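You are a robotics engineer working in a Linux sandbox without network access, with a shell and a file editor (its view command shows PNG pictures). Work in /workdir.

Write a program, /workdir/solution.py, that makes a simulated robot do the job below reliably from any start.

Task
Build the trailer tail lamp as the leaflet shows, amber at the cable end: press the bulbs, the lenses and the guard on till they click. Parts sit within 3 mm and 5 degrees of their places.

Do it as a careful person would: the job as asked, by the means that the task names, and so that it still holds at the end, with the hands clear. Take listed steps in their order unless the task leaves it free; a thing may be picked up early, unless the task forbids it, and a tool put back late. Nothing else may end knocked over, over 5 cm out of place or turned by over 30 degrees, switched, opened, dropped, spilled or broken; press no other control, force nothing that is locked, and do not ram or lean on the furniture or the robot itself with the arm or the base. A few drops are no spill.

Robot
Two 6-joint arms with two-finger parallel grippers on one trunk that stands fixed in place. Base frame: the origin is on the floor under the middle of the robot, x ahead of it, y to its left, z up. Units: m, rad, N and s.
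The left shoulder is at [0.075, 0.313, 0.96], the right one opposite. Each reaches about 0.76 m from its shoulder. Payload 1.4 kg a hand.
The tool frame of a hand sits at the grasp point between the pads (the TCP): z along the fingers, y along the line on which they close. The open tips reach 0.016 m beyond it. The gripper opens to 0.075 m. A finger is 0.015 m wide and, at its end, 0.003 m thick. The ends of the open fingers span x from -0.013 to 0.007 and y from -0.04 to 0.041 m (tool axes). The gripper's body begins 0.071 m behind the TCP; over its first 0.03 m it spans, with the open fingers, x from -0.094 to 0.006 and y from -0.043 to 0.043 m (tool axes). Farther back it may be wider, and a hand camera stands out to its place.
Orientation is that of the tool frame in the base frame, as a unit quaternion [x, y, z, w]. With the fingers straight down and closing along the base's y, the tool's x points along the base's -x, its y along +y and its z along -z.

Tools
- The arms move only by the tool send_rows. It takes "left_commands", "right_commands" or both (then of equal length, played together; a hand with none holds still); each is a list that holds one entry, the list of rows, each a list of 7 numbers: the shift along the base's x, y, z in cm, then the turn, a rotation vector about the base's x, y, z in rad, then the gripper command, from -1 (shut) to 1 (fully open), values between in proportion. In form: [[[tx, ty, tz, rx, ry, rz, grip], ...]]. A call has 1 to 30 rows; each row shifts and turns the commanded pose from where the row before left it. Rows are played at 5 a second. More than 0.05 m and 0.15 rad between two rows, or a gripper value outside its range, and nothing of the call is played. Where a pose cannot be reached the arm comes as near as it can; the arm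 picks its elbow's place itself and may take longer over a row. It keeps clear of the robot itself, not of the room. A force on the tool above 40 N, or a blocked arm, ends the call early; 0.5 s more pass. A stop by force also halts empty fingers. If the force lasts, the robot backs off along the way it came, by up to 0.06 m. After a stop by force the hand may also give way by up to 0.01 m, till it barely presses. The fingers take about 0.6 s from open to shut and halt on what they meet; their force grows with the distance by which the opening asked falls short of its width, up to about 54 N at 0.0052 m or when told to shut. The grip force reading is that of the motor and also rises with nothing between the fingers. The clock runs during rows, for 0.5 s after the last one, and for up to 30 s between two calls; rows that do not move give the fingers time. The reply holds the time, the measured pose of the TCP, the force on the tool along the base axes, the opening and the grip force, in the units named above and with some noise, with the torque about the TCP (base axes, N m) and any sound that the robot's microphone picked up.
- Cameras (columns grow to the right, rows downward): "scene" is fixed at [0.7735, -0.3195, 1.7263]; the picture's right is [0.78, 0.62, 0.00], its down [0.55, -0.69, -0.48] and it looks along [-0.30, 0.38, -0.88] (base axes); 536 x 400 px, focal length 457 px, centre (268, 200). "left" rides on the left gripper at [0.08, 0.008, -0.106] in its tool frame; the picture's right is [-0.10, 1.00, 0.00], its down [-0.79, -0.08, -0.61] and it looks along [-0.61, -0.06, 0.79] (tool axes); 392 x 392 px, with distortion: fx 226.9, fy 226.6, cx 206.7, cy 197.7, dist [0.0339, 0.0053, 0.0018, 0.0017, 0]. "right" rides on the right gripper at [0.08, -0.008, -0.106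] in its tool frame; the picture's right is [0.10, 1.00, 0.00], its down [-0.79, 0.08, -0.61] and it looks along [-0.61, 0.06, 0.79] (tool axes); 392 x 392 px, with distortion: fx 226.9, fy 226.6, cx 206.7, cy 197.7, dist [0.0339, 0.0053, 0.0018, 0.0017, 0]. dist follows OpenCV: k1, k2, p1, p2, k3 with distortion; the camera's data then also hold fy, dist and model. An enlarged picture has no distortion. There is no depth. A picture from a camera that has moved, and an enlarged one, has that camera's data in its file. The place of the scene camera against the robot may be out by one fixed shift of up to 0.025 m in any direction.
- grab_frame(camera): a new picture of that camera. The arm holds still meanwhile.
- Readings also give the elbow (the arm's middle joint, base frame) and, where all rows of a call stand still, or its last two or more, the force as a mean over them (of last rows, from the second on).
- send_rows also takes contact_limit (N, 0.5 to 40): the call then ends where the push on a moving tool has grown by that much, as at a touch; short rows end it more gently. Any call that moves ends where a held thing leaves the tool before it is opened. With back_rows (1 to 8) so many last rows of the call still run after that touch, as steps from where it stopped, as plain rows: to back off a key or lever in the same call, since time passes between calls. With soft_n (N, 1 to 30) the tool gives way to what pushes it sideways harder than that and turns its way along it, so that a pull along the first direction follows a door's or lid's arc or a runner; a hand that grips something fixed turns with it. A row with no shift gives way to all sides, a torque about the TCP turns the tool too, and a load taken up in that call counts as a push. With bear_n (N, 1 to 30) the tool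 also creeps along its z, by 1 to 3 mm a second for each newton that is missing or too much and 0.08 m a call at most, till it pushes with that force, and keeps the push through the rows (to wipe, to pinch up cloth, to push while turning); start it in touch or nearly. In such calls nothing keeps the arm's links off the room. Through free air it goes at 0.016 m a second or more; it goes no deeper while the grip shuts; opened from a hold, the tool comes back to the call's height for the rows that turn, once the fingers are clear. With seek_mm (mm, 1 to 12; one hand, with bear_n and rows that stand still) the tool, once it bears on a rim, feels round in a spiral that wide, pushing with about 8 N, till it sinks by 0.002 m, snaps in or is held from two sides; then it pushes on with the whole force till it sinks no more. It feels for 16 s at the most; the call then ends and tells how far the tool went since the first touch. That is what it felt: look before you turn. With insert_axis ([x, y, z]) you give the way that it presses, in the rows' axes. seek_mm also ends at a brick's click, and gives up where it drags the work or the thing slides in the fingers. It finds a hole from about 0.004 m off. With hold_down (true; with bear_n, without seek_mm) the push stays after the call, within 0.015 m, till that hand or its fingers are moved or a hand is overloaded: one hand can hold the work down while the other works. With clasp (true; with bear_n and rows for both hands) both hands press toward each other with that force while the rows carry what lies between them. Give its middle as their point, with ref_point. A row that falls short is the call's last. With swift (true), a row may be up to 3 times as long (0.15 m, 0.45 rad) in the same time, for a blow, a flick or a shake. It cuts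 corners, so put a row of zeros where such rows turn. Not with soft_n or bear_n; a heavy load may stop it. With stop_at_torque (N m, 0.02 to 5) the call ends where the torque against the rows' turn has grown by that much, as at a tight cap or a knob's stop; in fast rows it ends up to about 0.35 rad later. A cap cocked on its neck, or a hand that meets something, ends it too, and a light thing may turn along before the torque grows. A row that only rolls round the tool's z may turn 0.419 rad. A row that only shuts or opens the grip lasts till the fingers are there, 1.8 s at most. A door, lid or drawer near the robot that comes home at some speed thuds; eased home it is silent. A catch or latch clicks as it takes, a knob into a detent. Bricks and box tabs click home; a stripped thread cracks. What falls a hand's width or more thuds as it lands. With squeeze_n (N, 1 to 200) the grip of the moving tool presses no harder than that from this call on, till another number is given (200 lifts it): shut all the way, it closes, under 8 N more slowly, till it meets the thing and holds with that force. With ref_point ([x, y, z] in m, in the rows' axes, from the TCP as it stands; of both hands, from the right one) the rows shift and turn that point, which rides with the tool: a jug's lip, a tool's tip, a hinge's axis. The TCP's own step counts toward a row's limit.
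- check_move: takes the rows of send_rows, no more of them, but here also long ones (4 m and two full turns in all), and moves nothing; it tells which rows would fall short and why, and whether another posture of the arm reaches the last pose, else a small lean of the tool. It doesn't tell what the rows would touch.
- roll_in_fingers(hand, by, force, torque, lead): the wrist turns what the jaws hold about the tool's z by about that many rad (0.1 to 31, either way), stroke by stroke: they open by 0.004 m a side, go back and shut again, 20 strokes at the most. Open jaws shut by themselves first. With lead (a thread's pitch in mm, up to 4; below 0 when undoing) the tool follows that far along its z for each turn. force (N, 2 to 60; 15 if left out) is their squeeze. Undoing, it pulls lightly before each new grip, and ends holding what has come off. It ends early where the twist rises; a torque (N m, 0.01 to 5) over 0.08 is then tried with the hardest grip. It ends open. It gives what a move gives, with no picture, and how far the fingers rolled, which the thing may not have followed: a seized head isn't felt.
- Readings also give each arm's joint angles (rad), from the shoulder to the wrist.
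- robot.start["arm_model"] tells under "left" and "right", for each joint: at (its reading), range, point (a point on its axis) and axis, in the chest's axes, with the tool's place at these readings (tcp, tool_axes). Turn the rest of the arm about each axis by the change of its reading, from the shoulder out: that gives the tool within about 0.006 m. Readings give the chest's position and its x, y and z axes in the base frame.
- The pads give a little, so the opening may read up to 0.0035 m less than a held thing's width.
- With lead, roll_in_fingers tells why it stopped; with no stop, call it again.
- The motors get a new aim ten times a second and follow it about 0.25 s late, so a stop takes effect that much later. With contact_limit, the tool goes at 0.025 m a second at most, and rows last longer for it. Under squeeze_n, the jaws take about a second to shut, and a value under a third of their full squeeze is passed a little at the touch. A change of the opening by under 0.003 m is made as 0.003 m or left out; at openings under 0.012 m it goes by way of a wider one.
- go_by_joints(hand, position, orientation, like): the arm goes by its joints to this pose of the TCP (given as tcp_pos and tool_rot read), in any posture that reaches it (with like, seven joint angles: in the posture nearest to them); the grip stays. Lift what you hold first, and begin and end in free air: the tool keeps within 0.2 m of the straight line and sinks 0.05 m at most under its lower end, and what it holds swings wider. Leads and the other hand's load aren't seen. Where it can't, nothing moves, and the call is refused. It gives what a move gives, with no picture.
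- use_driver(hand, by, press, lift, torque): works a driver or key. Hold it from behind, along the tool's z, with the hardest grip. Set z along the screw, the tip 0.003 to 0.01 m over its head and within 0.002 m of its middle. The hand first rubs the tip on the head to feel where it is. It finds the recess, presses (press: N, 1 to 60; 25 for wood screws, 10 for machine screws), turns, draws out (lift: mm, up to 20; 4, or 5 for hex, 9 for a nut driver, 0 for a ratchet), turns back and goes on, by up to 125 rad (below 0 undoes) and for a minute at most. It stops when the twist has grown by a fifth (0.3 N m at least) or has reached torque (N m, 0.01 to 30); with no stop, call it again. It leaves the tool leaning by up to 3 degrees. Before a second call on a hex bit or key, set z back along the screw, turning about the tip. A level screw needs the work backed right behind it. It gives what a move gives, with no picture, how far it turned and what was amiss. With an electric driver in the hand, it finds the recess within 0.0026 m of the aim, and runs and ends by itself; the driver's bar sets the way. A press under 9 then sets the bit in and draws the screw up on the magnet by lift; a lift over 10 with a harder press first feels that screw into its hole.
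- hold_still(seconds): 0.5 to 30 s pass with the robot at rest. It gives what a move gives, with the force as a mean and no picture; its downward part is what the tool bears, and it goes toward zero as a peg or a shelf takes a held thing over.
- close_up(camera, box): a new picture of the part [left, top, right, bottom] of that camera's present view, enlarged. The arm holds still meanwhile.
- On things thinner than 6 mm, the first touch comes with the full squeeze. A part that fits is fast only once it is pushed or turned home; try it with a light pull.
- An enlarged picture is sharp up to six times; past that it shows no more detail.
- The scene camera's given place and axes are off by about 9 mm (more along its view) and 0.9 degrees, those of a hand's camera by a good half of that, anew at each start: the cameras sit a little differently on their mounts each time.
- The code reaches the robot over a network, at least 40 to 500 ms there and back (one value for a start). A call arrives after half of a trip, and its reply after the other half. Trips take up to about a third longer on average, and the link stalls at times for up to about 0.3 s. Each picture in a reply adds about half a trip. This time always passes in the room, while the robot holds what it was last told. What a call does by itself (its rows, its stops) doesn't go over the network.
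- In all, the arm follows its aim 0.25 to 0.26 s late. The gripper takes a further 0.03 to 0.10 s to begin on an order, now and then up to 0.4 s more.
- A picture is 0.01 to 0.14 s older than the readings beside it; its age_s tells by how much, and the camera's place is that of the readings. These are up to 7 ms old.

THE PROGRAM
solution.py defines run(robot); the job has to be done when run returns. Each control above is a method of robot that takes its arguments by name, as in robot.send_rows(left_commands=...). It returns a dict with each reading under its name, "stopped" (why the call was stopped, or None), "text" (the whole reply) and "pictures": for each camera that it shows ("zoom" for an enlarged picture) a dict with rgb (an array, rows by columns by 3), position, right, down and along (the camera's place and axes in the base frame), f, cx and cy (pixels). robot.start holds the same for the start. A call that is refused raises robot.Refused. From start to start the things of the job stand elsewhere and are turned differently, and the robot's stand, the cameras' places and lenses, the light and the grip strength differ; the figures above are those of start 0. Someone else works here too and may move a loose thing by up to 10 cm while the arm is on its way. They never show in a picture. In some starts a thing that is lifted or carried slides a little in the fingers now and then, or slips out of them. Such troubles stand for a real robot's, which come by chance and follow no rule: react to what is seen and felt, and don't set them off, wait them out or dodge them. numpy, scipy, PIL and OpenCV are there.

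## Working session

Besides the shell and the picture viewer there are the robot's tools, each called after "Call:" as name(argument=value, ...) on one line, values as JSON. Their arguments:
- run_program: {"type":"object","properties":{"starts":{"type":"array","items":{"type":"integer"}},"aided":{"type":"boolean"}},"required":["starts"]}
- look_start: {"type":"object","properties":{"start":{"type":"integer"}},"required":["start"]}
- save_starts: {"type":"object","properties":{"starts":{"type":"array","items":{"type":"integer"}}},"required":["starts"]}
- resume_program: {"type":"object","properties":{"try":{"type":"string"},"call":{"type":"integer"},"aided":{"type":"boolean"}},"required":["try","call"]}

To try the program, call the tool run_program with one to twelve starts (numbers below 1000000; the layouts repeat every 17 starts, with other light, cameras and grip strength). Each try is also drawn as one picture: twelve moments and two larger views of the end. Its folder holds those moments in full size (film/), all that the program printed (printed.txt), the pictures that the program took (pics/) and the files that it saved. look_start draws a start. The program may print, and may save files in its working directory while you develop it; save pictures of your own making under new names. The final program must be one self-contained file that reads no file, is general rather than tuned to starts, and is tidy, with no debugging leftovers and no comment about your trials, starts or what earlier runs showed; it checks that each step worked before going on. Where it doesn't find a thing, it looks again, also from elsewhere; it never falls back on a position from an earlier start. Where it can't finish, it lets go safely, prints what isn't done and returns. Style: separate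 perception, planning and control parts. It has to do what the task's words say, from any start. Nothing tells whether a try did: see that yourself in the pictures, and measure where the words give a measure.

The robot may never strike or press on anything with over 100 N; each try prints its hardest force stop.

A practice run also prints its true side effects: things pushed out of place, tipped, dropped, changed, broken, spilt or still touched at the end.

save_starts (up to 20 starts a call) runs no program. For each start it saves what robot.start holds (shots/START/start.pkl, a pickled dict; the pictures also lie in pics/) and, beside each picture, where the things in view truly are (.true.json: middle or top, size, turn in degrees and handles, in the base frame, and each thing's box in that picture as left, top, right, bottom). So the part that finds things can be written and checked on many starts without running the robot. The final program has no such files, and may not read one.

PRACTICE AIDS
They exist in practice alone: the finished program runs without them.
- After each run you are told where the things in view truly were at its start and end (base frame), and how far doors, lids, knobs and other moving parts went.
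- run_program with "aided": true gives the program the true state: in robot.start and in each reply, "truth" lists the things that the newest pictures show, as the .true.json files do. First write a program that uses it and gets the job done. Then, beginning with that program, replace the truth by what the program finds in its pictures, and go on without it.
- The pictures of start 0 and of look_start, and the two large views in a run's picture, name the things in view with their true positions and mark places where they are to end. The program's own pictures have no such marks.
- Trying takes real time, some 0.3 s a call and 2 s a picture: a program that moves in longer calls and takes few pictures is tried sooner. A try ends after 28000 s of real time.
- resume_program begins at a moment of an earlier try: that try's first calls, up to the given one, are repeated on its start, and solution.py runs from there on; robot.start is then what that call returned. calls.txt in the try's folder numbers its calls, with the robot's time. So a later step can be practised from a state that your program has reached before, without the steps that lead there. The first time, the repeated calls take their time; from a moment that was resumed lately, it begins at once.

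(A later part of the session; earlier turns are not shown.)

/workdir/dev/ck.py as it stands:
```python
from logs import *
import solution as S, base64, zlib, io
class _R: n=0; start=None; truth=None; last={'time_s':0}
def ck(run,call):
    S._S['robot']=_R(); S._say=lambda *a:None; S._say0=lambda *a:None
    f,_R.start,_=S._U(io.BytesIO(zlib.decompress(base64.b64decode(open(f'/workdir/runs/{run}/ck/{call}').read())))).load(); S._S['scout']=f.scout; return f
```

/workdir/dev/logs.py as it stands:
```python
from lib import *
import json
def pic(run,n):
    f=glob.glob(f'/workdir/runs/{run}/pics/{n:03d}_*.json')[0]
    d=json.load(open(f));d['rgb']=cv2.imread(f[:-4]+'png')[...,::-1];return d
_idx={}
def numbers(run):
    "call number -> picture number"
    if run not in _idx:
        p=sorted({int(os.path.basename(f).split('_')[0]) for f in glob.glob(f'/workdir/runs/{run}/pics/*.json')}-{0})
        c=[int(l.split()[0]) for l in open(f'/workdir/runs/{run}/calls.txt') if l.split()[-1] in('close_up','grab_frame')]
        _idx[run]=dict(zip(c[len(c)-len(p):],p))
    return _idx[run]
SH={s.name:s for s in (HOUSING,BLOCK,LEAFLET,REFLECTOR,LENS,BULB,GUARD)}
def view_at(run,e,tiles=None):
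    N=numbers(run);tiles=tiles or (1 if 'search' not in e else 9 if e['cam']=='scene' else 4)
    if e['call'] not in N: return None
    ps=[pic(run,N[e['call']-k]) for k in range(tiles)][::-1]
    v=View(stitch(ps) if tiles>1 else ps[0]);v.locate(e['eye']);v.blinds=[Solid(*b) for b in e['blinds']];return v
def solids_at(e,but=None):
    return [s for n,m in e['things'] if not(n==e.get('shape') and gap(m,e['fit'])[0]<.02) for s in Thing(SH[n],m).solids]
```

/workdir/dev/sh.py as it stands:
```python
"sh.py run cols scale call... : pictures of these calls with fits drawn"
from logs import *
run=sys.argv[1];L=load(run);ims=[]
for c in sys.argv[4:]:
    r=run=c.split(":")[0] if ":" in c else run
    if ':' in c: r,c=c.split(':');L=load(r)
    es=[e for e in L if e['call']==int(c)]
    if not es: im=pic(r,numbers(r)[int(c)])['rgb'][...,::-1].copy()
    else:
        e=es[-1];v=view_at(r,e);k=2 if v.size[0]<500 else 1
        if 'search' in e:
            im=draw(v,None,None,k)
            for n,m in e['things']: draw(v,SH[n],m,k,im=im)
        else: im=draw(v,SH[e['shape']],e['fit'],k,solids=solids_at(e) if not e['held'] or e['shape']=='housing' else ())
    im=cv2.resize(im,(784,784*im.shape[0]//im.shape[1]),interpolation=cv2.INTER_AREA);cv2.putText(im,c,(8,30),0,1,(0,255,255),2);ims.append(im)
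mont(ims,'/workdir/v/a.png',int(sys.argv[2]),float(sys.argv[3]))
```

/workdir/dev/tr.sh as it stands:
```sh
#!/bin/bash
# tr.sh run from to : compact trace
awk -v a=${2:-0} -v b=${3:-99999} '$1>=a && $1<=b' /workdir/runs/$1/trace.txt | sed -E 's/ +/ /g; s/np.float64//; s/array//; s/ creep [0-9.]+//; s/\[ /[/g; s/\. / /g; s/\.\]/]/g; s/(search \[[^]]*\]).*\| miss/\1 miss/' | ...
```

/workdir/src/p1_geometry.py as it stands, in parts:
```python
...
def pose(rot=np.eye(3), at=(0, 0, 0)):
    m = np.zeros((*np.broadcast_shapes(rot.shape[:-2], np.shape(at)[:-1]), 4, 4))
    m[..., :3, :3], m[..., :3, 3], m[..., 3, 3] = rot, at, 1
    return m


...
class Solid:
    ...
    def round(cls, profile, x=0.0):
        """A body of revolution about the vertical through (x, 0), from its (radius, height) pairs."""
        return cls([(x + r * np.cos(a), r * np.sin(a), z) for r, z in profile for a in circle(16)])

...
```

View /workdir/v/a.png

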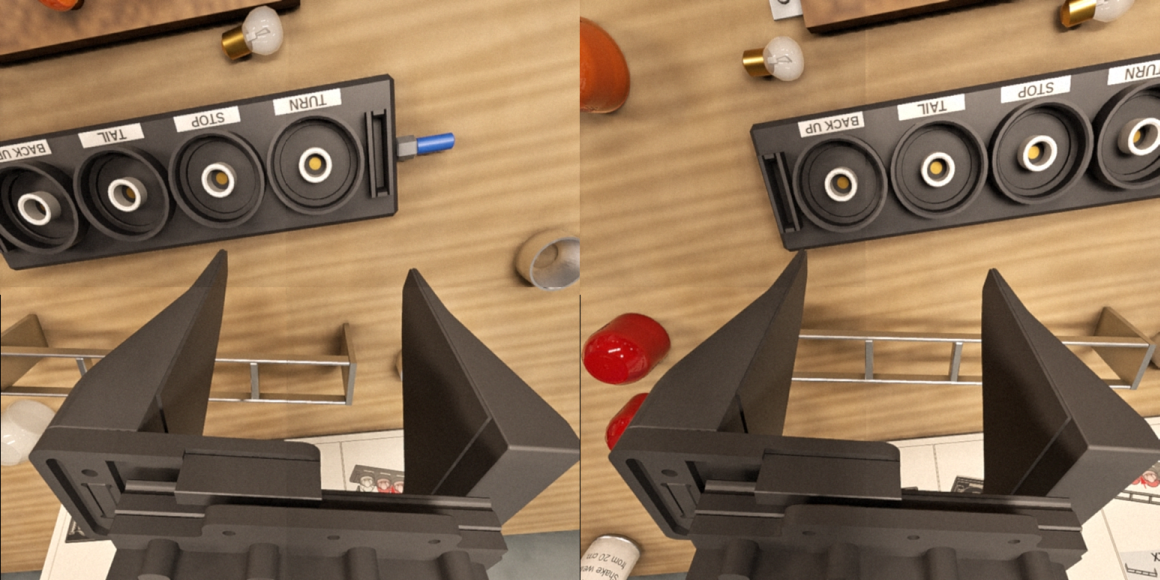

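```bash
cd /workdir; sed -n 1,302p src/p3a_camera.py
```

```text
# ======================================================================================================
# Perception, 1: pictures, and fitting the outline of a shape to them
# ======================================================================================================

# From the logarithms of red, green and blue to redness, blueness and (with less weight) brightness.
HUE_AXES = np.float32([[0.5, -0.25, 0.06], [-0.5, -0.25, 0.06], [0, 0.5, 0.06]])
EDGE_BORDER = 70
BLOOM = 0.45    # pixels by which a bright area looks wider than it is


def given_pose(picture):
    u, _, v = np.linalg.svd(np.array([picture["right"], picture["down"], picture["along"]], float).T)
    return pose(u @ v, picture["position"])


def stitch(tiles):
    """One picture from enlarged parts of a camera's view."""
    f = min(tile["f"] for tile in tiles)
    spans = [(np.array([[0, 0], tile["rgb"].shape[1::-1]]) - (tile["cx"], tile["cy"])) * f / tile["f"] for tile in tiles]
    low, high = np.min(spans, (0, 1)), np.max(spans, (0, 1))
    rgb = np.zeros((*np.floor(high - low).astype(int)[::-1], 3), np.uint8)
    for tile, span in zip(tiles, spans):
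        k = f / tile["f"]
        corner = np.maximum(np.floor(span[0] - low).astype(int), 0)
        part = rgb[corner[1]:int(span[1, 1] - low[1]) + 1, corner[0]:int(span[1, 0] - low[0]) + 1]
        part[:] = cv2.warpAffine(np.ascontiguousarray(tile["rgb"], np.uint8),
                                 np.c_[k * np.eye(2), span[0] - low - corner + (k - 1) / 2], part.shape[1::-1],
                                 flags=cv2.INTER_CUBIC, borderMode=cv2.BORDER_REPLICATE)
    return dict(tiles[0], rgb=rgb, f=f, cx=-low[0], cy=-low[1])


def edge_maps(image, contrast):
    """An image's slopes, and its edges as the cosine and sine of twice their direction; all saturate."""
    gy, gx = np.gradient(np.atleast_3d(cv2.GaussianBlur(image, (0, 0), 0.8)) / contrast, axis=(0, 1))
    energy = (gx * gx + gy * gy).sum(2) + 0.25
    return np.tanh(gx[..., 0] / 3), np.tanh(gy[..., 0] / 3), (gx * gx - gy * gy).sum(2) / energy, 2 * (gx * gy).sum(2) / energy


class View:
    """An undistorted picture, with its camera's pose and the bodies of the hand that stand in it."""

    def __init__(self, picture, arm=None, q=None, blinds=()):
        self.given, self.arm, self.q, self.blinds = given_pose(picture), arm, q, blinds
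        self.f = picture["f"]
        self.centre = np.array([picture["cx"], picture["cy"]]) - 0.5
        self.rgb = np.ascontiguousarray(picture["rgb"], np.uint8)
        self.size = np.array(self.rgb.shape[1::-1])
        if picture.get("dist") is not None:
            lens = np.array([[self.f, 0, self.centre[0]], [0, picture["fy"], self.centre[1]], [0, 0, 1]])
            ideal = np.array([[self.f, 0, self.centre[0]], [0, self.f, self.centre[1]], [0, 0, 1]])
            maps = cv2.initUndistortRectifyMap(lens, np.array(picture["dist"], float), None, ideal,
                                               tuple(map(int, self.size)), cv2.CV_32FC1)
            self.rgb = cv2.remap(self.rgb, *maps, cv2.INTER_CUBIC, borderMode=cv2.BORDER_REPLICATE)
        light = np.log(self.rgb.astype(np.float32) + 20)
        self.maps = {"grey": np.sqrt(self.rgb.astype(np.float32) / 255).mean(2), "colour": light @ HUE_AXES}
        self.known_edges = {}
        self.locate(self.given if arm is None else arm.camera(q))

    def locate(self, camera):
        self.pose, self.from_world, self.eye = camera, inverse(camera), camera[:3, 3]

    def project(self, points):
        c = apply(self.from_world, points)
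        return self.f * c[..., :2] / np.maximum(c[..., 2:], 1e-3) + self.centre

    def rays(self, pixels):
        flat = (np.asarray(pixels, float) - self.centre) / self.f
        return unit(np.concatenate([flat, np.ones_like(flat[..., :1])], -1)) @ self.pose[:3, :3].T

    def at_height(self, pixels, z):
        rays = self.rays(pixels)
        return self.eye + rays * (z - self.eye[2]) / np.minimum(rays[..., 2:], -1e-3)

    def scale(self, point):
        """Pixels per metre at a point."""
        return self.f / max(apply(self.from_world, point)[2], 0.02)

    def detail(self, points):
        """Pixels per metre at points of a level plane, along the way in which it is foreshortened."""
        return self.f * (self.eye - points)[..., 2] / ((self.eye - points) ** 2).sum(-1)

    def shows(self, points, solids=(), border=3):
        pixels, local = self.project(points), apply(self.from_world, points)
        seen = ((pixels > border) & (pixels < self.size - 1 - border)).all(1) & (local[:, 2] > 0.02)
        for solid in self.blinds:
            seen[seen] = ~solid.hides(local[seen], np.zeros(3))
        for solid in solids:
            seen[seen] = ~solid.hides(points[seen], self.eye)
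        return seen

    def sample(self, name, pixels):
        pixels = pixels.astype(np.float32)
        return cv2.remap(self.maps[name], pixels[..., 0], pixels[..., 1], cv2.INTER_LINEAR,
                         borderMode=cv2.BORDER_REPLICATE)

    def edges(self, name, shrink, contrast):
        """The edge maps of a shrunk map, with a border."""
        if (name, shrink, contrast) not in self.known_edges:
            image = cv2.resize(self.maps[name], None, fx=shrink, fy=shrink, interpolation=cv2.INTER_AREA)
            self.known_edges[name, shrink, contrast] = [np.pad(m, EDGE_BORDER) for m in edge_maps(image, contrast)]
        return self.known_edges[name, shrink, contrast]


# An outline is an array with one row per point: its place, its tangent, and the way to its brighter side
# (zero if either side may be the brighter).

def ring(radius, z, count, outward=0, x=0.0):
    out = rot_z(circle(count))[..., 0]
    return np.c_[out * radius + (x, 0, z), np.cross(UP, out), out * outward]


def line(a, b, count, bright=(0, 0, 0)):
    a, b = np.array(a, float), np.array(b, float)
    t = 0.05 + 0.9 * (np.arange(count)[:, None] + 0.5) / count
    return np.c_[a + t * (b - a), np.tile(unit(b - a), (count, 1)), np.tile(bright, (count, 1))]


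def oblong(xs, ys, z, counts, outward=0):
    return np.concatenate(
        [line((xs[0], y, z), (xs[1], y, z), counts[0], (0, s * outward, 0)) for y, s in zip(ys, (-1, 1))]
        + [line((x, ys[0], z), (x, ys[1], z), counts[1], (s * outward, 0, 0)) for x, s in zip(xs, (-1, 1))])


def silhouette(profile, eye, step):
    """The outline, as seen from the eye, of a convex body of revolution given by (radius, height) pairs."""
    points = np.concatenate([ring(r, z, 48)[:, :3] for r, z in profile])
    along = unit(points.mean(0) - eye)
    right = unit(np.cross(along, np.eye(3)[np.abs(along).argmin()]))
    local = (points - eye) @ np.array([right, np.cross(along, right), along]).T
    flat = local[:, :2] / local[:, 2:] * local[:, 2].mean()
    corners = ConvexHull(flat).vertices
    corners = np.r_[corners, corners[0]]
    way = np.r_[0, np.cumsum(np.linalg.norm(np.diff(flat[corners], axis=0), axis=1))]
    marks = np.arange(step / 2, way[-1], step)
    here, ahead = (np.array([np.interp(s, way, column) for column in points[corners].T]).T for s in (marks, marks + 1e-4))
    return np.c_[here, unit(ahead - here), 0 * here]


def facing(outline, eye, least=0.0):
    """The points of a ring that have the eye on their outer side, or on their darker side if they have one."""
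    out = np.where(outline[:, 6:].any(), -outline[:, 6:], np.cross(outline[:, 3:6], UP))
    return outline[(unit(eye - outline[:, :3]) * out).sum(1) > least]


def unhidden(outline, solids, eye):
    for solid in solids:
        outline = outline[~solid.hides(outline[:, :3], eye)]
    return outline


def find_edges(view, name, pixels, normals, signs, reach):
    """For each pixel, the offset along its normal of the best edge within reach, and that edge's slope."""
    step = max(0.5, reach / 16)
    s = np.arange(-reach - 4 * step, reach + 4.01 * step, step)
    along = pixels[:, None] + s[None, :, None] * normals[:, None]
    across = max(1.5, 2 * step) * normals[:, None, ::-1] * (1, -1)
    profile = sum(view.sample(name, along + k * across) for k in (-1, 0, 1)) / 3
    slope = ndimage.gaussian_filter1d(profile, 1.4, axis=1, order=1) / step
    if slope.ndim == 3:
        slope = np.linalg.norm(slope, axis=2)
    else:
        slope = np.where(signs[:, None] == 0, np.abs(slope), slope * signs[:, None])
    inner = slope[:, 1:-1]
    merit = np.maximum(inner, 0) ** 0.7 * np.exp(-0.5 * (s[1:-1] / (0.6 * reach + 0.5)) ** 2)
    merit[(inner < slope[:, :-2]) | (inner <= slope[:, 2:])] = 0
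    rows, best = np.arange(len(pixels)), merit.argmax(1) + 1
    a, b, c = slope[rows, best - 1], slope[rows, best], slope[rows, best + 1]
    offset = s[best] + step * np.clip(0.5 * (a - c) / np.minimum(a - 2 * b + c, -1e-9), -1, 1)
    return offset, np.where(merit.max(1) > 0, b * 2 * step, 0)


def outline_in(view, shape, m, solids):
    """The visible points of a shape's outline at pose m: their places in it, pixels, normals and bright sides."""
    outline = shape.outline(apply(inverse(m), view.eye))
    points, tangents, brights = np.split(outline[view.shows(apply(m, outline[:, :3]), solids)], 3, axis=1)
    pixels = view.project(apply(m, points))
    normals = unit(view.project(apply(m, points + 1e-4 * tangents)) - pixels)[:, ::-1] * (-1, 1)
    bright = view.project(apply(m, points + 1e-4 * brights)) - pixels
    return points, pixels, normals, np.sign(np.round((bright * normals).sum(1), 9))


@dataclass
class Fit:
    pose: np.ndarray
    covariance: np.ndarray
    support: float      # the share of the visible outline that lies on edges of the picture
    quality: float = 0.0    # also weighs how well the edges' directions agree, and how much is in view


def fit_outline(view, shape, start, spread, reaches, solids, prior):
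    """Moves a shape from start till its outline lies on the picture's edges.

    spread: how far the pose may be from prior, as three shifts and three turns in the world's axes.
    reaches: how far to look for edges in each round, in metres at the shape.
    """
    root = np.kron(np.eye(2), prior[:3, :3]) / np.array(spread)[:, None]
    m, stiffness, swell = start, np.eye(7), 0.0     # the seventh unknown: how far outside the outline the edges seem to be
    stiffness[:6, :6] = root.T @ root
    for reach in reaches:
        points, pixels, normals, signs = outline_in(view, shape, m, solids)
        if len(points) < 12:
            return Fit(m, np.linalg.inv(stiffness)[:6, :6], 0.0)
        scale = view.scale(apply(m, points.mean(0)))
        outward = np.sign(((pixels - view.project(apply(m, shape.middle))) * normals).sum(1)) * shape.edge_doubt(points) * scale
        pixels, width = pixels + (swell * outward)[:, None] * normals, max(1.5, reach * scale)
        offsets, slopes = find_edges(view, shape.map, pixels, normals, signs, width)
        targets = pixels + (offsets + BLOOM * signs)[:, None] * normals
        strength, noise = np.clip(slopes / shape.contrast, 0, 1), max(0.35, 0.2 * width)
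        for _ in range(4):
            error, jacobian = edge_errors(view, m, points, targets, normals)
            error, jacobian = error + swell * outward, np.c_[jacobian, outward]
            weight = strength ** 2 / (noise ** 2 + error ** 2) / 4
            information = stiffness + jacobian.T @ (jacobian * weight[:, None])
            pull = stiffness @ np.r_[untwist(inverse(prior) @ m), swell] + jacobian.T @ (weight * error)
            step = -np.linalg.solve(information, pull)
            m, swell = m @ twist(step), swell + step[6]
    return Fit(m, np.linalg.inv(information)[:6, :6], np.mean((np.abs(error) < max(0.8, 0.35 * width)) & (strength > 0.4)))


def edge_errors(view, m, points, targets, normals):
    """The distances in pixels of a shape's points from their edges, and how they change with its pose."""
    local = view.from_world @ m
    c = apply(local, points)
    flat = c[:, :2] / c[:, 2:]
    error = ((view.f * flat + view.centre - targets) * normals).sum(1)
    gradient = (view.f / c[:, 2:] * np.c_[normals, -(flat * normals).sum(1)]) @ local[:3, :3]
    return error, np.c_[gradient, np.cross(points, gradient)]


def outline_shift(view, shape, a, b, solids):
    """How far a shape's edges at pose b are from those at pose a, as a root mean square in metres at the shape."""
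    points, pixels, normals, _ = outline_in(view, shape, a, solids)
    return np.sqrt(np.mean(edge_errors(view, b, points, pixels, normals)[0] ** 2)) / view.scale(apply(a, shape.middle))


def slide_outline(view, shape, m, reach, solids, pitch=0.00125):
    """Slides a shape's outline across the picture by up to reach, in steps of pitch; gives the best pose and its merit."""
    points, pixels, normals, signs = outline_in(view, shape, m, solids)
    if len(points) < 12:
        return m, 0.0
    centre = apply(m, points.mean(0))
    shrink = min(1.0, 0.7 ** round(-np.log(pitch * view.scale(centre)) / np.log(0.7)))
    span = min(int(reach * view.scale(centre) * shrink) + 1, EDGE_BORDER - 1)
    slope_x, slope_y, cosine, sine = view.edges(shape.map, shrink, shape.contrast)
    merit = 0
    for (u, v), (nx, ny), sign in zip(np.round((pixels + 0.5) * shrink - 0.5).astype(int) + EDGE_BORDER, normals, signs):
        window = np.s_[v - span:v + span + 1, u - span:u + span + 1]
        if sign:
            merit = merit + sign * (nx * slope_x[window] + ny * slope_y[window])
        else:
            merit = merit + (nx * nx - ny * ny) * cosine[window] + 2 * nx * ny * sine[window]
    shift = (np.array(np.unravel_index(merit.argmax(), merit.shape))[::-1] - span) / shrink
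    turn = turn_between(centre - view.eye, view.rays(view.project(centre) + shift))
    return pose(at=view.eye) @ pose(turn) @ pose(at=-view.eye) @ m, merit.max() / len(points)


def best_fit(view, shape, starts, reach, spread, solids=(), finest=0.001, favour=0.0):
    """Slides a shape from each of several poses, and fits it from the two that do best. The middle one is ahead by favour."""
    slid = [(*slide_outline(view, shape, m, reach, solids), m, favour * (k == len(starts) // 2)) for k, m in enumerate(starts)]
    fits = []
    for m, _, start, lead in sorted(slid, key=lambda each: -each[1] - 2 * each[3])[:2]:
        fit = fit_outline(view, shape, m, spread, (0.003, 0.002, 0.0015, 0.001, finest), solids, start)
        if finest < 0.001:      # edges that run side by side may have been taken for one another
            m = slide_outline(view, shape, pose(start[:3, :3], fit.pose[:3, 3]), 0.003, solids, 0.0005)[0]
            second = fit_outline(view, shape, m, spread, (0.001, 0.001, finest, finest), solids, start)
            fit = second if second.support > fit.support + 0.05 else fit
        merit = slide_outline(view, shape, fit.pose, 0, solids)[1]
        outline = shape.outline(apply(inverse(fit.pose), view.eye))
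        in_view = view.shows(apply(fit.pose, outline[:, :3]), solids).sum()
        fit.quality = (fit.support + merit) / 2 * min(1.0, in_view / min(0.6 * len(outline), 200))
        fits.append((fit.quality + lead, fit))
    return max(fits, key=lambda each: each[0])[1]


def match_plan(view, plan, centre, radius, yaws, count, solids=()):
    """The poses at which the picture, laid flat at the plan's height, looks most like the plan."""
    half = int(radius / plan.step) + plan.image.shape[1] // 2
    lens = np.array([[view.f, 0, view.centre[0]], [0, view.f, view.centre[1]], [0, 0, 1]])
    grid = np.array([[plan.step, 0, -half * plan.step], [0, plan.step, -half * plan.step], [0, 0, plan.height], [0, 0, 1]])
    blur = 0.7 * plan.step * view.f / (1.4 * (view.eye[2] - BENCH_Z))
    blurred = cv2.GaussianBlur(view.maps["colour"], (0, 0), max(0.5, blur))
    peaks = []
    for yaw in yaws:
        frame = on_bench(*centre[:2], yaw)
        flat = cv2.warpPerspective(blurred, lens @ (view.from_world @ frame)[:3] @ grid, (2 * half, 2 * half),
                                   flags=cv2.WARP_INVERSE_MAP | cv2.INTER_LINEAR, borderMode=cv2.BORDER_REPLICATE)
        merit = plan.match(flat)
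        rows, columns = np.nonzero((merit > 0.15) & (merit == cv2.dilate(merit, np.ones((7, 7), np.uint8))))
        middles = (np.c_[columns, rows] + np.array(plan.image.shape[1::-1]) // 2 - half) * plan.step
        poses = frame @ pose(at=np.c_[middles, 0 * rows])
        seen = view.shows(poses[:, :3, 3] + UP * plan.height) & (np.hypot(*middles.T) < radius)
        peaks += zip(merit[rows, columns][seen], poses[seen])
    poses = np.reshape([m for _, m in sorted(peaks, key=lambda peak: -peak[0])[:40 * count]], (-1, 4, 4))
    best = []
    for m in poses[view.shows(poses[:, :3, 3] + UP * plan.height, solids)]:
        if not any(np.less(gap(m, other), (0.015, 0.2)).all() for other in best):
            best.append(m)
            if len(best) == count:
                break
    return best
```

```bash
cd /workdir; grep -E "=== FIT|!!!|thud" runs/030_start46/trace.txt | cut -c1-150 | head -40; W=200 dev/tr.sh 030_start46 | awk '/=== FIT bulb/{n++} n>=1' | grep -B28 -A22 -m1 "no longer"
```

```text
  75 === FIT reflector  -0.102 t=192
 100 === FIT reflector  -0.034 t=247
 124 === FIT reflector  0.034 t=295
 151 === FIT reflector  0.102 t=355
 177 === FIT bulb amber -0.102 t=406
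 219 === FIT bulb clear -0.034 t=500
 257 === FIT bulb clear 0.034 t=583
 267 !!! SETBACK the left arm was stopped: stopped in row 1 (left hand): the held thing left the tool; the commanded pose is now the measured one
 271 !!! LOST bulb [254.4  90.  752. ]
 342 === FIT bulb clear 0.102 t=793
 440 !!! SETBACK no bulb for this place can be taken
 518 !!! SETBACK no bulb for this place can be taken
 603 !!! SETBACK no bulb for this place can be taken
 678 !!! SETBACK no bulb for this place can be taken
 782 !!! SETBACK no bulb for this place can be taken
 875 !!! SETBACK no bulb for this place can be taken
 943 !!! SETBACK no bulb for this place can be taken
```

```bash
cd /workdir; W=200 dev/tr.sh 030_start46 257 300;  W=200 dev/tr.sh 030_start46 342 400; cd dev; python3 sh.py 030_start46 3 0.6 $(./tr.sh 030_start46 264 380 | awk '/search/{print $1}' | head -6)
```

```text
 257 === FIT bulb clear 0.034 t=583
 257 FETCH left cost 6.7 tilt 20 az -92 at [254 91 752] w 38
 260 fit bulb sup 0.87 q 0.80 [0.1 -0.9 0.4] [-1 -1 6]
 264 miss 1.5/0.6 1.1/-0.2 0.9/0.3 |
 264 fit bulb sup 0.83 q 0.77 [-0.3 -0 0.3] [-1 -1 -3]
 267 miss v 0.3/0.3 0.3/0.3
 267 TEXT ['stopped in row 1 (left hand): the held thing left the tool; the commanded pose is now the measured one']
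 267 !!! SETBACK the left arm was stopped: stopped in row 1 (left hand): the held thing left the tool; the commanded pose is now the measured one
 267 FETCH left cost 7.6 tilt -4 az 72 at [254 90 752] w 40
 271 fit bulb sup 0.14 q 0.15 [-3.7 -7.6 -0.2] [-0 -0 -582]
 271 !!! LOST bulb [254.4 90 752 ]
 277 search [262 78 760] miss [] cpu 7
 277 FETCH left cost 5.7 tilt 5 az -136 at [306 95 752] w 24
 280 fit bulb sup 0.64 q 0.55 [-0.3 -1.1 -0.1] [-0 -0 161]
 280 FETCH left cost 8.0 tilt -20 az 3 at [185 151 752] w 37
 284 fit bulb sup 0.94 q 0.87 [0 -0.5 0.1] [-2 -1 -10]
 287 miss 3.7/1.3 0.7/-1.2 |
 287 fit bulb sup 0.79 q 0.70 [-0.3 0 0.4] [-2 -1 2]
 290 miss v 1.2/-1.3 1.2/-1.3
 290 shut 23.4
 292 fit bulb sup 0.49 q 0.45 [3.6 -5.5 0.2] [0 -2 17]
 292 fit bulb sup 0.57 q 0.46 [3.9 -5.6 -0.8] [-18 -24 35]
 292 in hand [3.5 0.9 1.9 -5.1 7.8 -7.1]
 292 PUT left cost inf tilt -35 az 57 at [430 41 794] w 37
 292 LAY left cost 3.5 tilt -20 az -33 at [277 357 752] w 37
 294 fit bulb sup 0.53 q 0.46 [-0.4 -6.6 0.3] [-3 -2 26]
 294 fit bulb sup 0.57 q 0.48 [-0.1 -7 -1 ] [-17 -1 38]
 294 in hand [0 0 0 0 0 0]
 294 PUT left cost inf tilt -36 az 58 at [430 41 794] w 37
 294 LAY left cost 3.5 tilt -20 az -34 at [277 357 752] w 37
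 296 fit bulb sup 0.61 q 0.49 [0.2 -0.2 -0.7] [-9 -1 14]
 296 fit bulb sup 0.62 q 0.50 [0.4 -0.5 -1.6] [-15 -10 16]
 296 in hand [0 0 0 0 0 0]
 342 === FIT bulb clear 0.102 t=793
 350 search [421 -78 760] miss ['bulbclear'] cpu 6
 358 search [378 183 760] miss ['bulbclear'] cpu 6
 366 search [218 -122 760] miss ['bulbclear'] cpu 6
 371 search [569 -153 760] miss ['bulbclear'] cpu 5
 376 search [344 -352 760] miss ['bulbclear'] cpu 6
 384 search [540 242 760] miss ['bulbclear'] cpu 6
 392 search [698 -240 760] miss ['bulbclear'] cpu 6
 398 search [253 -474 760] miss ['bulbclear'] cpu 6
```

```bash
cd /workdir/dev; python3 sh.py 030_start46 3 0.6 260 271 277 280 350 358; python3 - <<'E'
from ck import *
f=ck('030_start46',342)
for t in f.bench.loose: print(t.shape.name,t.colour,(t.pose[:3,3]*1000).round(),t.pose[:3,2].round(2),round(t.quality,2))
E
```

```text
leaflet  [549. 312. 740.] [ 0. -0.  1.] 0.95
guard  [494. 137. 740.] [0. 0. 1.] 0.91
lens amber [ 647. -296.  740.] [ 0. -0.  1.] 0.91
lens red [ 776. -205.  740.] [ 0. -0.  1.] 0.89
lens red [ 513. -159.  740.] [ 0. -0.  1.] 0.91
lens clear [573. -75. 740.] [0. 0. 1.] 0.79
block  [317. -15. 740.] [ 0. -0.  1.] 0.85
bulb amber [306.  94. 752.] [-0.6  -0.78  0.19] 0.75
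```

View /workdir/v/a.png

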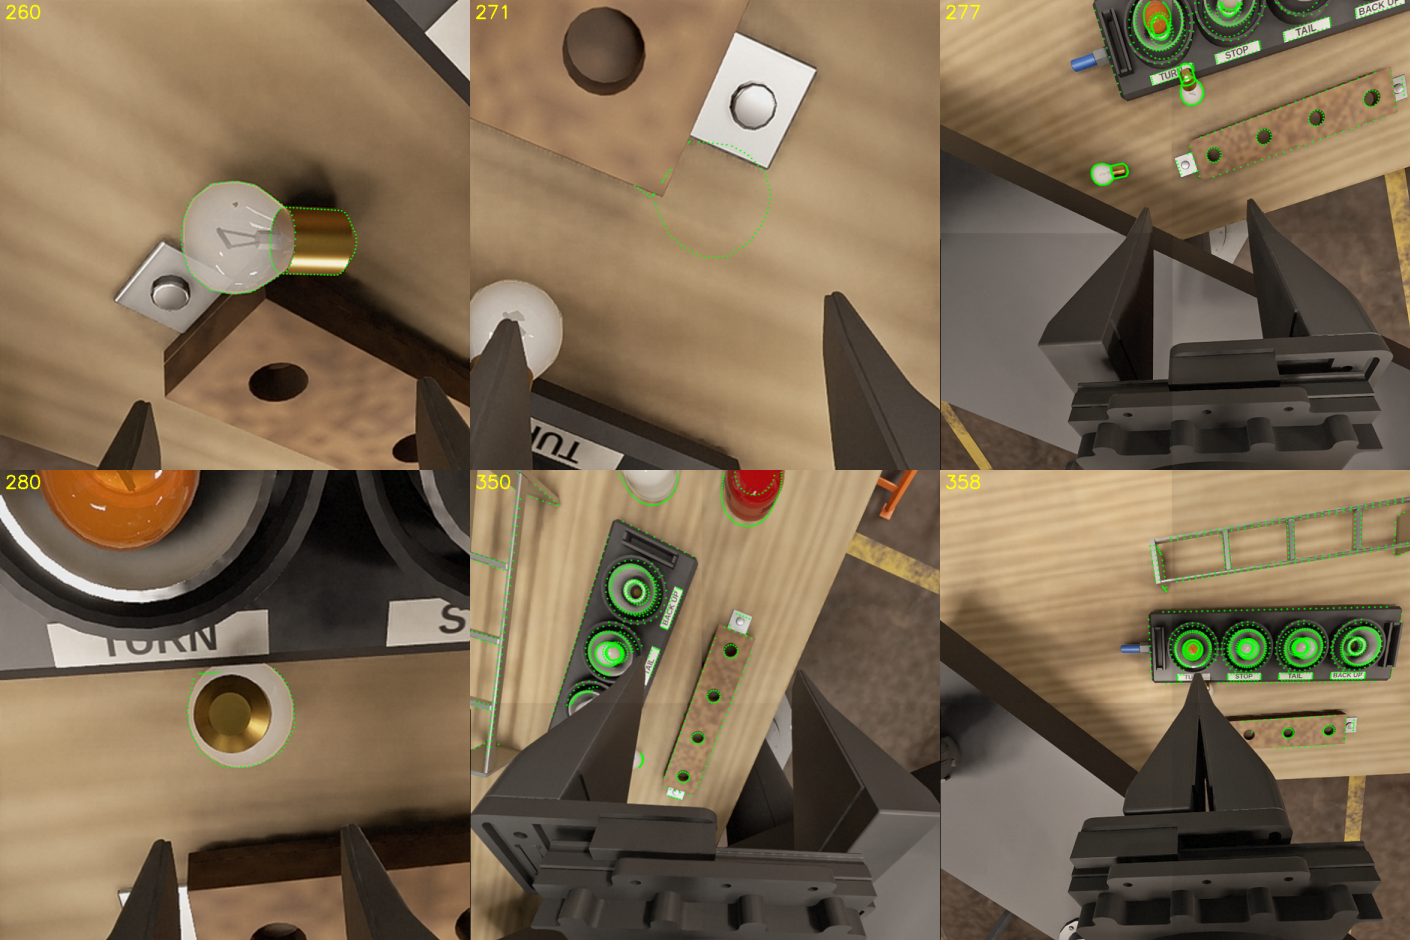

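```bash
cd /workdir; W=170 dev/tr.sh 030_start45 608 700; cd dev; python3 sh.py 030_start45 3 0.6 622 628 631 634 641 650
```

```text
 608 === FIT guard 0.0 t=1318
 608 FETCH right cost 0.0 tilt 9 az -14 at [538 -329 740] w 6
 611 fit guard sup 0.84 q 0.88 [2.3 -0.5 0.3] [2 -3 -2]
 618 miss 2.4/3.3 2.7/-5.5 1.5/-4.1 3.1/4.8 1.6/-2.4 1.1/-1.1 |
 618 fit guard sup 0.83 q 0.85 [-0.1 -0 0.5] [1 -0 0]
 623 miss v 0.9/3.6 0.7/1.0 0.9/0.9 0.9/0.9
 623 shut 5.7
 625 fit guard sup 0.88 q 0.88 [-0.8 -0.3 0.1] [-4 -0 -2]
 625 in hand [-1 -0.4 -0.6 -8.5 -7.3 -2.6]
 625 PUT right cost 0.0 tilt 9 az 3 at [388 -314 760] w 6
 627 fit housing sup 0.88 q 0.73 [-0.4 0.7 -0.4] [1 4 1]
 628 fit guard sup 0.90 q 0.90 [0.1 -0 -0 ] [3 1 4]
 628 in hand [-1 -0.4 -0.6 -8.5 -7.3 -2.6]
 631 miss 4.5/5.5 1.1/-0.5 |
 631 fit guard sup 0.68 q 0.72 [-2.2 2.5 -2.7] [7 -6 8]
 631 fit guard sup 0.83 q 0.81 [-7 -3.9 -2.7] [-12 62 -6]
 631 in hand [0 0 0 0 0 0]
 634 miss 2.0/-0.6 0.7/0.1 |
 634 fit guard sup 0.78 q 0.78 [-0.1 0.2 -0 ] [3 2 4]
 634 fit guard sup 0.78 q 0.78 [-0.1 0.2 -0 ] [3 2 5]
 634 in hand [0 0 0 0 0 0]
 638 miss v 2.0/13.1(-1,1,11N) 2.1/12.8(-1,0,15N) 2.4/12.5(-4,-0,16N) 2.4/12.5(-4,-0,16N)
 638 !!! SETBACK the guard did not go into its seat
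 638 PUT right cost 1.1 tilt 14 az 4 at [387 -314 760] w 6
 640 fit housing sup 0.86 q 0.76 [-0.1 0.2 -0.5] [2 4 0]
 641 fit guard sup 0.73 q 0.76 [-0.5 -0.3 0.6] [-8 -6 4]
 641 fit guard sup 0.72 q 0.75 [-0.6 -0.3 0.7] [-8 -6 4]
 641 in hand [-0.8 -0.3 0.8 -6.8 5.8 6.2]
 645 miss 2.1/3.9 1.7/-1.0 1.1/1.4 |
 645 fit guard sup 0.80 q 0.79 [0.3 -0.4 -0.5] [0 9 4]
 645 fit guard sup 0.79 q 0.79 [0.4 -0.4 -0.5] [0 8 4]
 645 in hand [-0.8 -0.3 0.8 -6.8 5.8 6.2]
 647 miss v 4.2/14.5(-0,2,12N) 4.2/14.5(-0,2,12N)
 647 !!! SETBACK the guard did not go into its seat
 647 PUT right cost 2.3 tilt 14 az 4 at [387 -314 760] w 6
 649 fit housing sup 0.87 q 0.76 [0.2 -0.2 -0.6] [1 4 -0]
 650 fit guard sup 0.84 q 0.82 [-1.5 -0.8 -0.3] [-5 35 7]
 650 in hand [0.1 0.2 0.3 -7.8 -29.5 13.5]
 653 miss 1.5/1.4 1.1/0.4 |
 653 fit guard sup 0.78 q 0.77 [-0.6 -0.1 0.1] [-4 10 -2]
 653 fit guard sup 0.78 q 0.77 [-0.8 -0.1 0.2] [-5 12 -4]
 653 in hand [0.1 0.2 0.3 -7.8 -29.5 13.5]
 657 miss v 1.3/13.7(-0,0,10N) 1.8/12.6(-1,-0,13N) 1.4/11.8(-2,1,17N) 1.4/11.8(-2,1,17N)
 657 !!! SETBACK the guard did not go into its seat
 657 PUT right cost 3.5 tilt 14 az 4 at [388 -314 760] w 6
 659 fit housing sup 0.87 q 0.77 [0 0.3 -0.6] [1 5 -0]
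 660 fit guard sup 0.80 q 0.80 [1.1 0.1 1.1] [2 -21 2]
 660 in hand [-0.1 0.3 1.5 -6.6 -8.2 15.6]
 662 miss 1.0/2.0 |
 662 fit guard sup 0.77 q 0.78 [-0 -0.1 -0.1] [-3 4 -3]
 662 fit guard sup 0.75 q 0.77 [0.2 -0.4 -0.1] [-12 -4 -17]
 662 in hand [-0.1 0.3 1.5 -6.6 -8.2 15.6]
 664 miss v 3.6/13.9(-3,-1,10N) 3.6/13.9(-3,-1,10N)
 664 !!! SETBACK the guard did not go into its seat
 664 PUT right cost 4.7 tilt 14 az 4 at [388 -313 760] w 6
 664 LAY None
 666 fit housing sup 0.85 q 0.76 [-0 -0.2 -0.7] [0 5 -0]
 667 fit guard sup 0.83 q 0.81 [-1.7 -0.2 0.3] [-5 23 -5]
 667 in hand [-0.1 0.1 1.7 -10.9 -32 11.9]
 671 miss 3.5/3.4 2.1/0.7 1.1/-1.4 |
 671 fit guard sup 0.81 q 0.79 [-0.4 -0 -0.1] [-2 11 -1]
 671 in hand [-0.1 0.1 1.7 -10.9 -32 11.9]
 675 miss v 1.7/13.8(1,-0,12N) 1.8/13.5(1,1,15N) 2.1/12.9(-1,-0,18N) 2.1/12.9(-1,-0,18N)
 675 !!! SETBACK the guard did not go into its seat
 675 PUT right cost 5.9 tilt 14 az 4 at [388 -314 760] w 6
 675 LAY None
 677 fit housing sup 0.87 q 0.77 [0.5 0.3 -0.6] [1 4 -1]
 678 fit guard sup 0.79 q 0.80 [-0.6 0.1 0.5] [1 7 -0]
 678 fit guard sup 0.80 q 0.81 [-0.7 0.1 0.5] [2 8 1]
 678 in hand [-0.1 0.1 2.1 -9.6 -38.6 11.2]
 680 miss 0.5/1.9 |
 680 fit guard sup 0.74 q 0.77 [-0.2 -0.2 -0 ] [-7 3 -8]
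 680 fit guard sup 0.78 q 0.79 [-0.3 -0.3 0 ] [-11 3 -13]
 680 in hand [-0.1 0.1 2.1 -9.6 -38.6 11.2]
 684 miss v 2.4/14.2(1,0,12N) 2.5/13.9(-1,0,13N) 2.8/13.7(-1,1,17N) 2.8/13.7(-1,1,17N)
 684 !!! SETBACK the guard did not go into its seat
 684 PUT right cost 7.1 tilt 14 az 4 at [388 -313 760] w 6
 684 LAY None
 686 fit housing sup 0.89 q 0.78 [-0.2 -0.1 -0.7] [1 5 1]
 687 fit guard sup 0.82 q 0.81 [-1.1 -0.4 0.1] [-5 20 4]
 687 in hand [0.1 0.2 2.2 -12.3 -58.5 15.3]
 691 miss 3.7/0.6 1.8/-0.7 1.1/0.4 |
 691 fit guard sup 0.83 q 0.80 [-0.5 -0.1 0 ] [-8 7 -13]
 691 in hand [0.1 0.2 2.2 -12.3 -58.5 15.3]
 695 miss v 0.6/14.1(0,1,12N) 0.6/13.9(-3,0,15N) 1.0/13.6(-2,0,18N) 1.0/13.6(-2,0,18N)
 695 !!! SETBACK the guard did not go into its seat
 695 ASIDE right cost 0.4 tilt 11 az 0 at [541 -330 743] w 6
 697 fit guard sup 0.76 q 0.79 [2 2.6 -2.4] [3 10 -0]
 697 fit guard sup 0.79 q 0.81 [2.7 2.6 -2.9] [9 8 5]
 697 in hand [2.5 -2.2 -0.6 -9 -68.9 14.6]Traceback (most recent call last):
  File "/workdir/dev/sh.py", line 8, in <module>
    if not es: im=pic(r,numbers(r)[int(c)])['rgb'][...,::-1].copy()
                        ~~~~~~~~~~^^^^^^^^
KeyError: 622
```

```bash
cd /workdir/dev; python3 sh.py 030_start45 2 0.9 628 631 634 687
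```

```text
(no output)
```

View /workdir/v/a.png

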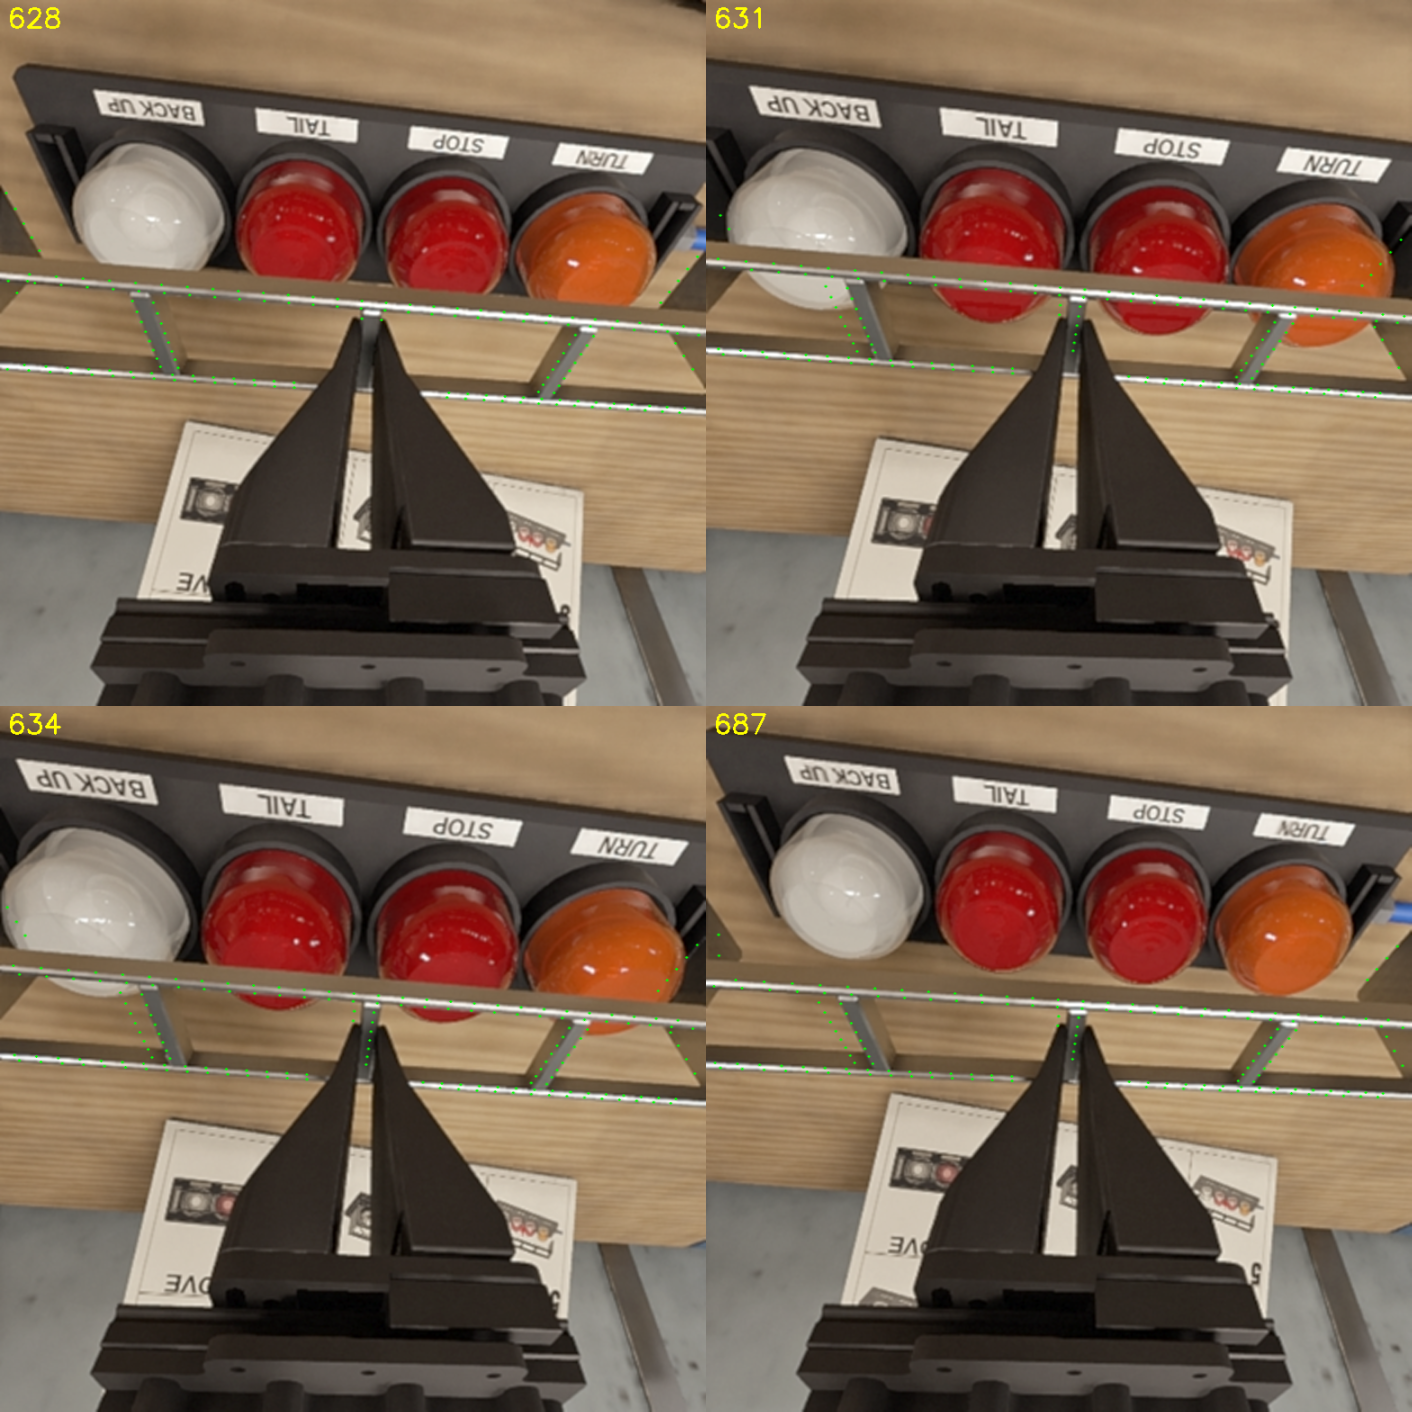

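```bash
cd /workdir; for r in 48 49 44 35 38; do echo == $r; grep -E "=== FIT|!!!|thud" runs/030_start$r/trace.txt | sed -E 's/ +/ /g; s/=== FIT //; s/!!! //; s/SETBACK the //' | cut -c1-70 | tr '\n' ';'; echo; done
```

```text
== 48
 78 reflector -0.102 t=201; 112 reflector -0.034 t=280; 138 reflector 0.034 t=330; 168 reflector 0.102 t=392; 192 bulb amber -0.102 t=439; 246 bulb clear -0.034 t=572; 291 bulb clear 0.034 t=672; 331 bulb clear 0.102 t=759; 371 left arm was stopped: stopped in row 4 (left hand): the force on ; 389 lens amber -0.102 t=883; 433 lens red -0.034 t=989; 487 lens red 0.034 t=1129; 499 fingers missed the lens; 545 lens clear 0.102 t=1272; 548 LOST lens [712.6 58.5 740. ]; 565 LOST lens [712.9 55.7 740. ]; 599 LOST lens [728.5 -17. 768. ]; 599 SETBACK no lens for this place can be taken; 631 LOST lens [691. 69. 768.]; 631 SETBACK no lens for this place can be taken; 660 LOST lens [707.2 52.6 740. ]; 695 LOST lens [610.3 113.9 768. ]; 695 SETBACK no lens for this place can be taken; 823 guard 0.0 t=1959;
== 49
 68 reflector -0.102 t=200; 95 reflector -0.034 t=269; 129 reflector 0.034 t=354; 168 reflector 0.102 t=455; 172 LOST reflector [208.6 286.2 740. ]; 203 bulb amber -0.102 t=538; 250 bulb clear -0.034 t=672; 310 bulb clear 0.034 t=825; 406 bulb clear 0.102 t=1085; 416 LOST bulb [183.3 63.6 752. ]; 431 LOST bulb [183.2 63.8 752. ]; 461 LOST bulb [183.4 63.8 752. ]; 483 LOST bulb [183.3 63.4 752. ]; 497 LOST bulb [183.8 63.8 752. ]; 525 LOST bulb [183.2 63.8 752. ]; 548 LOST bulb [183.4 63.8 752. ]; 566 LOST bulb [183.7 63.5 752. ]; 589 LOST bulb [183.3 63.9 752. ]; 603 LOST bulb [183.7 63.4 752. ]; 616 LOST bulb [183.5 63.8 752. ]; 652 LOST bulb [183.6 63.6 752. ]; 680 LOST bulb [183.3 63.7 752. ]; 694 LOST bulb [183.7 63.5 752. ]; 711 LOST bulb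 [183.6 63.6 752. ]; 736 LOST bulb [183.3 63.8 752. ]; 750 LOST bulb [183.3 63.6 752. ]; 782 LOST bulb [183.5 63.6 752. ]; 800 LOST bulb [183.4 63.7 752. ]; 820 LOST bulb [183.7 63.4 752. ]; 832 LOST bulb [183.3 63.6 752. ]; 856 LOST bulb [183.5 63.6 752. ]; 869 LOST bulb [183.5 63.6 752. ]; 893 LOST bulb [183.5 63.5 752. ]; 904 LOST bulb [183.3 63.5 752. ]; 924 LOST bulb [183.5 63.4 752. ]; 956 LOST bulb [183.2 63.8 752. ]; 975 LOST bulb [183.3 63.7 752. ]; 991 LOST bulb [183.6 63.6 752. ];1014 LOST bulb [183.6 63.5 752. ];1090 lens amber -0.102 t=3339;1143 lens red -0.034 t=3488;1191 lens red 0.034 t=3625;1240 lens clear 0.102 t=3766;1289 guard 0.0 t=3910;1293 LOST guard [538.9 124.7 740. ];
== 44
 68 reflector -0.102 t=167; 97 reflector -0.034 t=231; 123 reflector 0.034 t=287; 151 reflector 0.102 t=338; 182 bulb amber -0.102 t=405; 213 fingers missed the bulb; 262 bulb clear -0.034 t=601; 301 bulb clear 0.034 t=683; 346 bulb clear 0.102 t=778; 391 bulb did not go into its seat; 420 lens amber -0.102 t=942; 458 lens red -0.034 t=1022; 503 lens red 0.034 t=1119; 517 right hand does not come to rest where it should; 518 right arm was stopped: out of reach; 556 lens clear 0.102 t=1241; 593 guard 0.0 t=1322;
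== 35
 80 reflector -0.102 t=197; 109 reflector -0.034 t=262; 148 reflector 0.034 t=355; 181 reflector 0.102 t=423; 210 bulb amber -0.102 t=488; 271 bulb clear -0.034 t=635; 336 bulb clear 0.034 t=800; 399 bulb clear 0.102 t=951; 444 bulb did not go into its seat; 476 lens amber -0.102 t=1135; 520 lens red -0.034 t=1234; 560 lens red 0.034 t=1323; 602 lens clear 0.102 t=1412; 646 guard 0.0 t=1509;
== 38
 66 reflector -0.102 t=175; 94 reflector -0.034 t=246; 105 fingers missed the reflector; 108 LOST reflector [480. 18.2 740. ]; 139 reflector 0.034 t=351; 168 reflector 0.102 t=416; 196 bulb amber -0.102 t=477; 263 bulb clear -0.034 t=655; 302 bulb clear 0.034 t=742; 363 bulb clear 0.102 t=892; 412 bulb did not go into its seat; 441 lens amber -0.102 t=1086; 478 lens red -0.034 t=1168; 513 lens red 0.034 t=1247; 550 lens clear 0.102 t=1329; 590 guard 0.0 t=1424;
```

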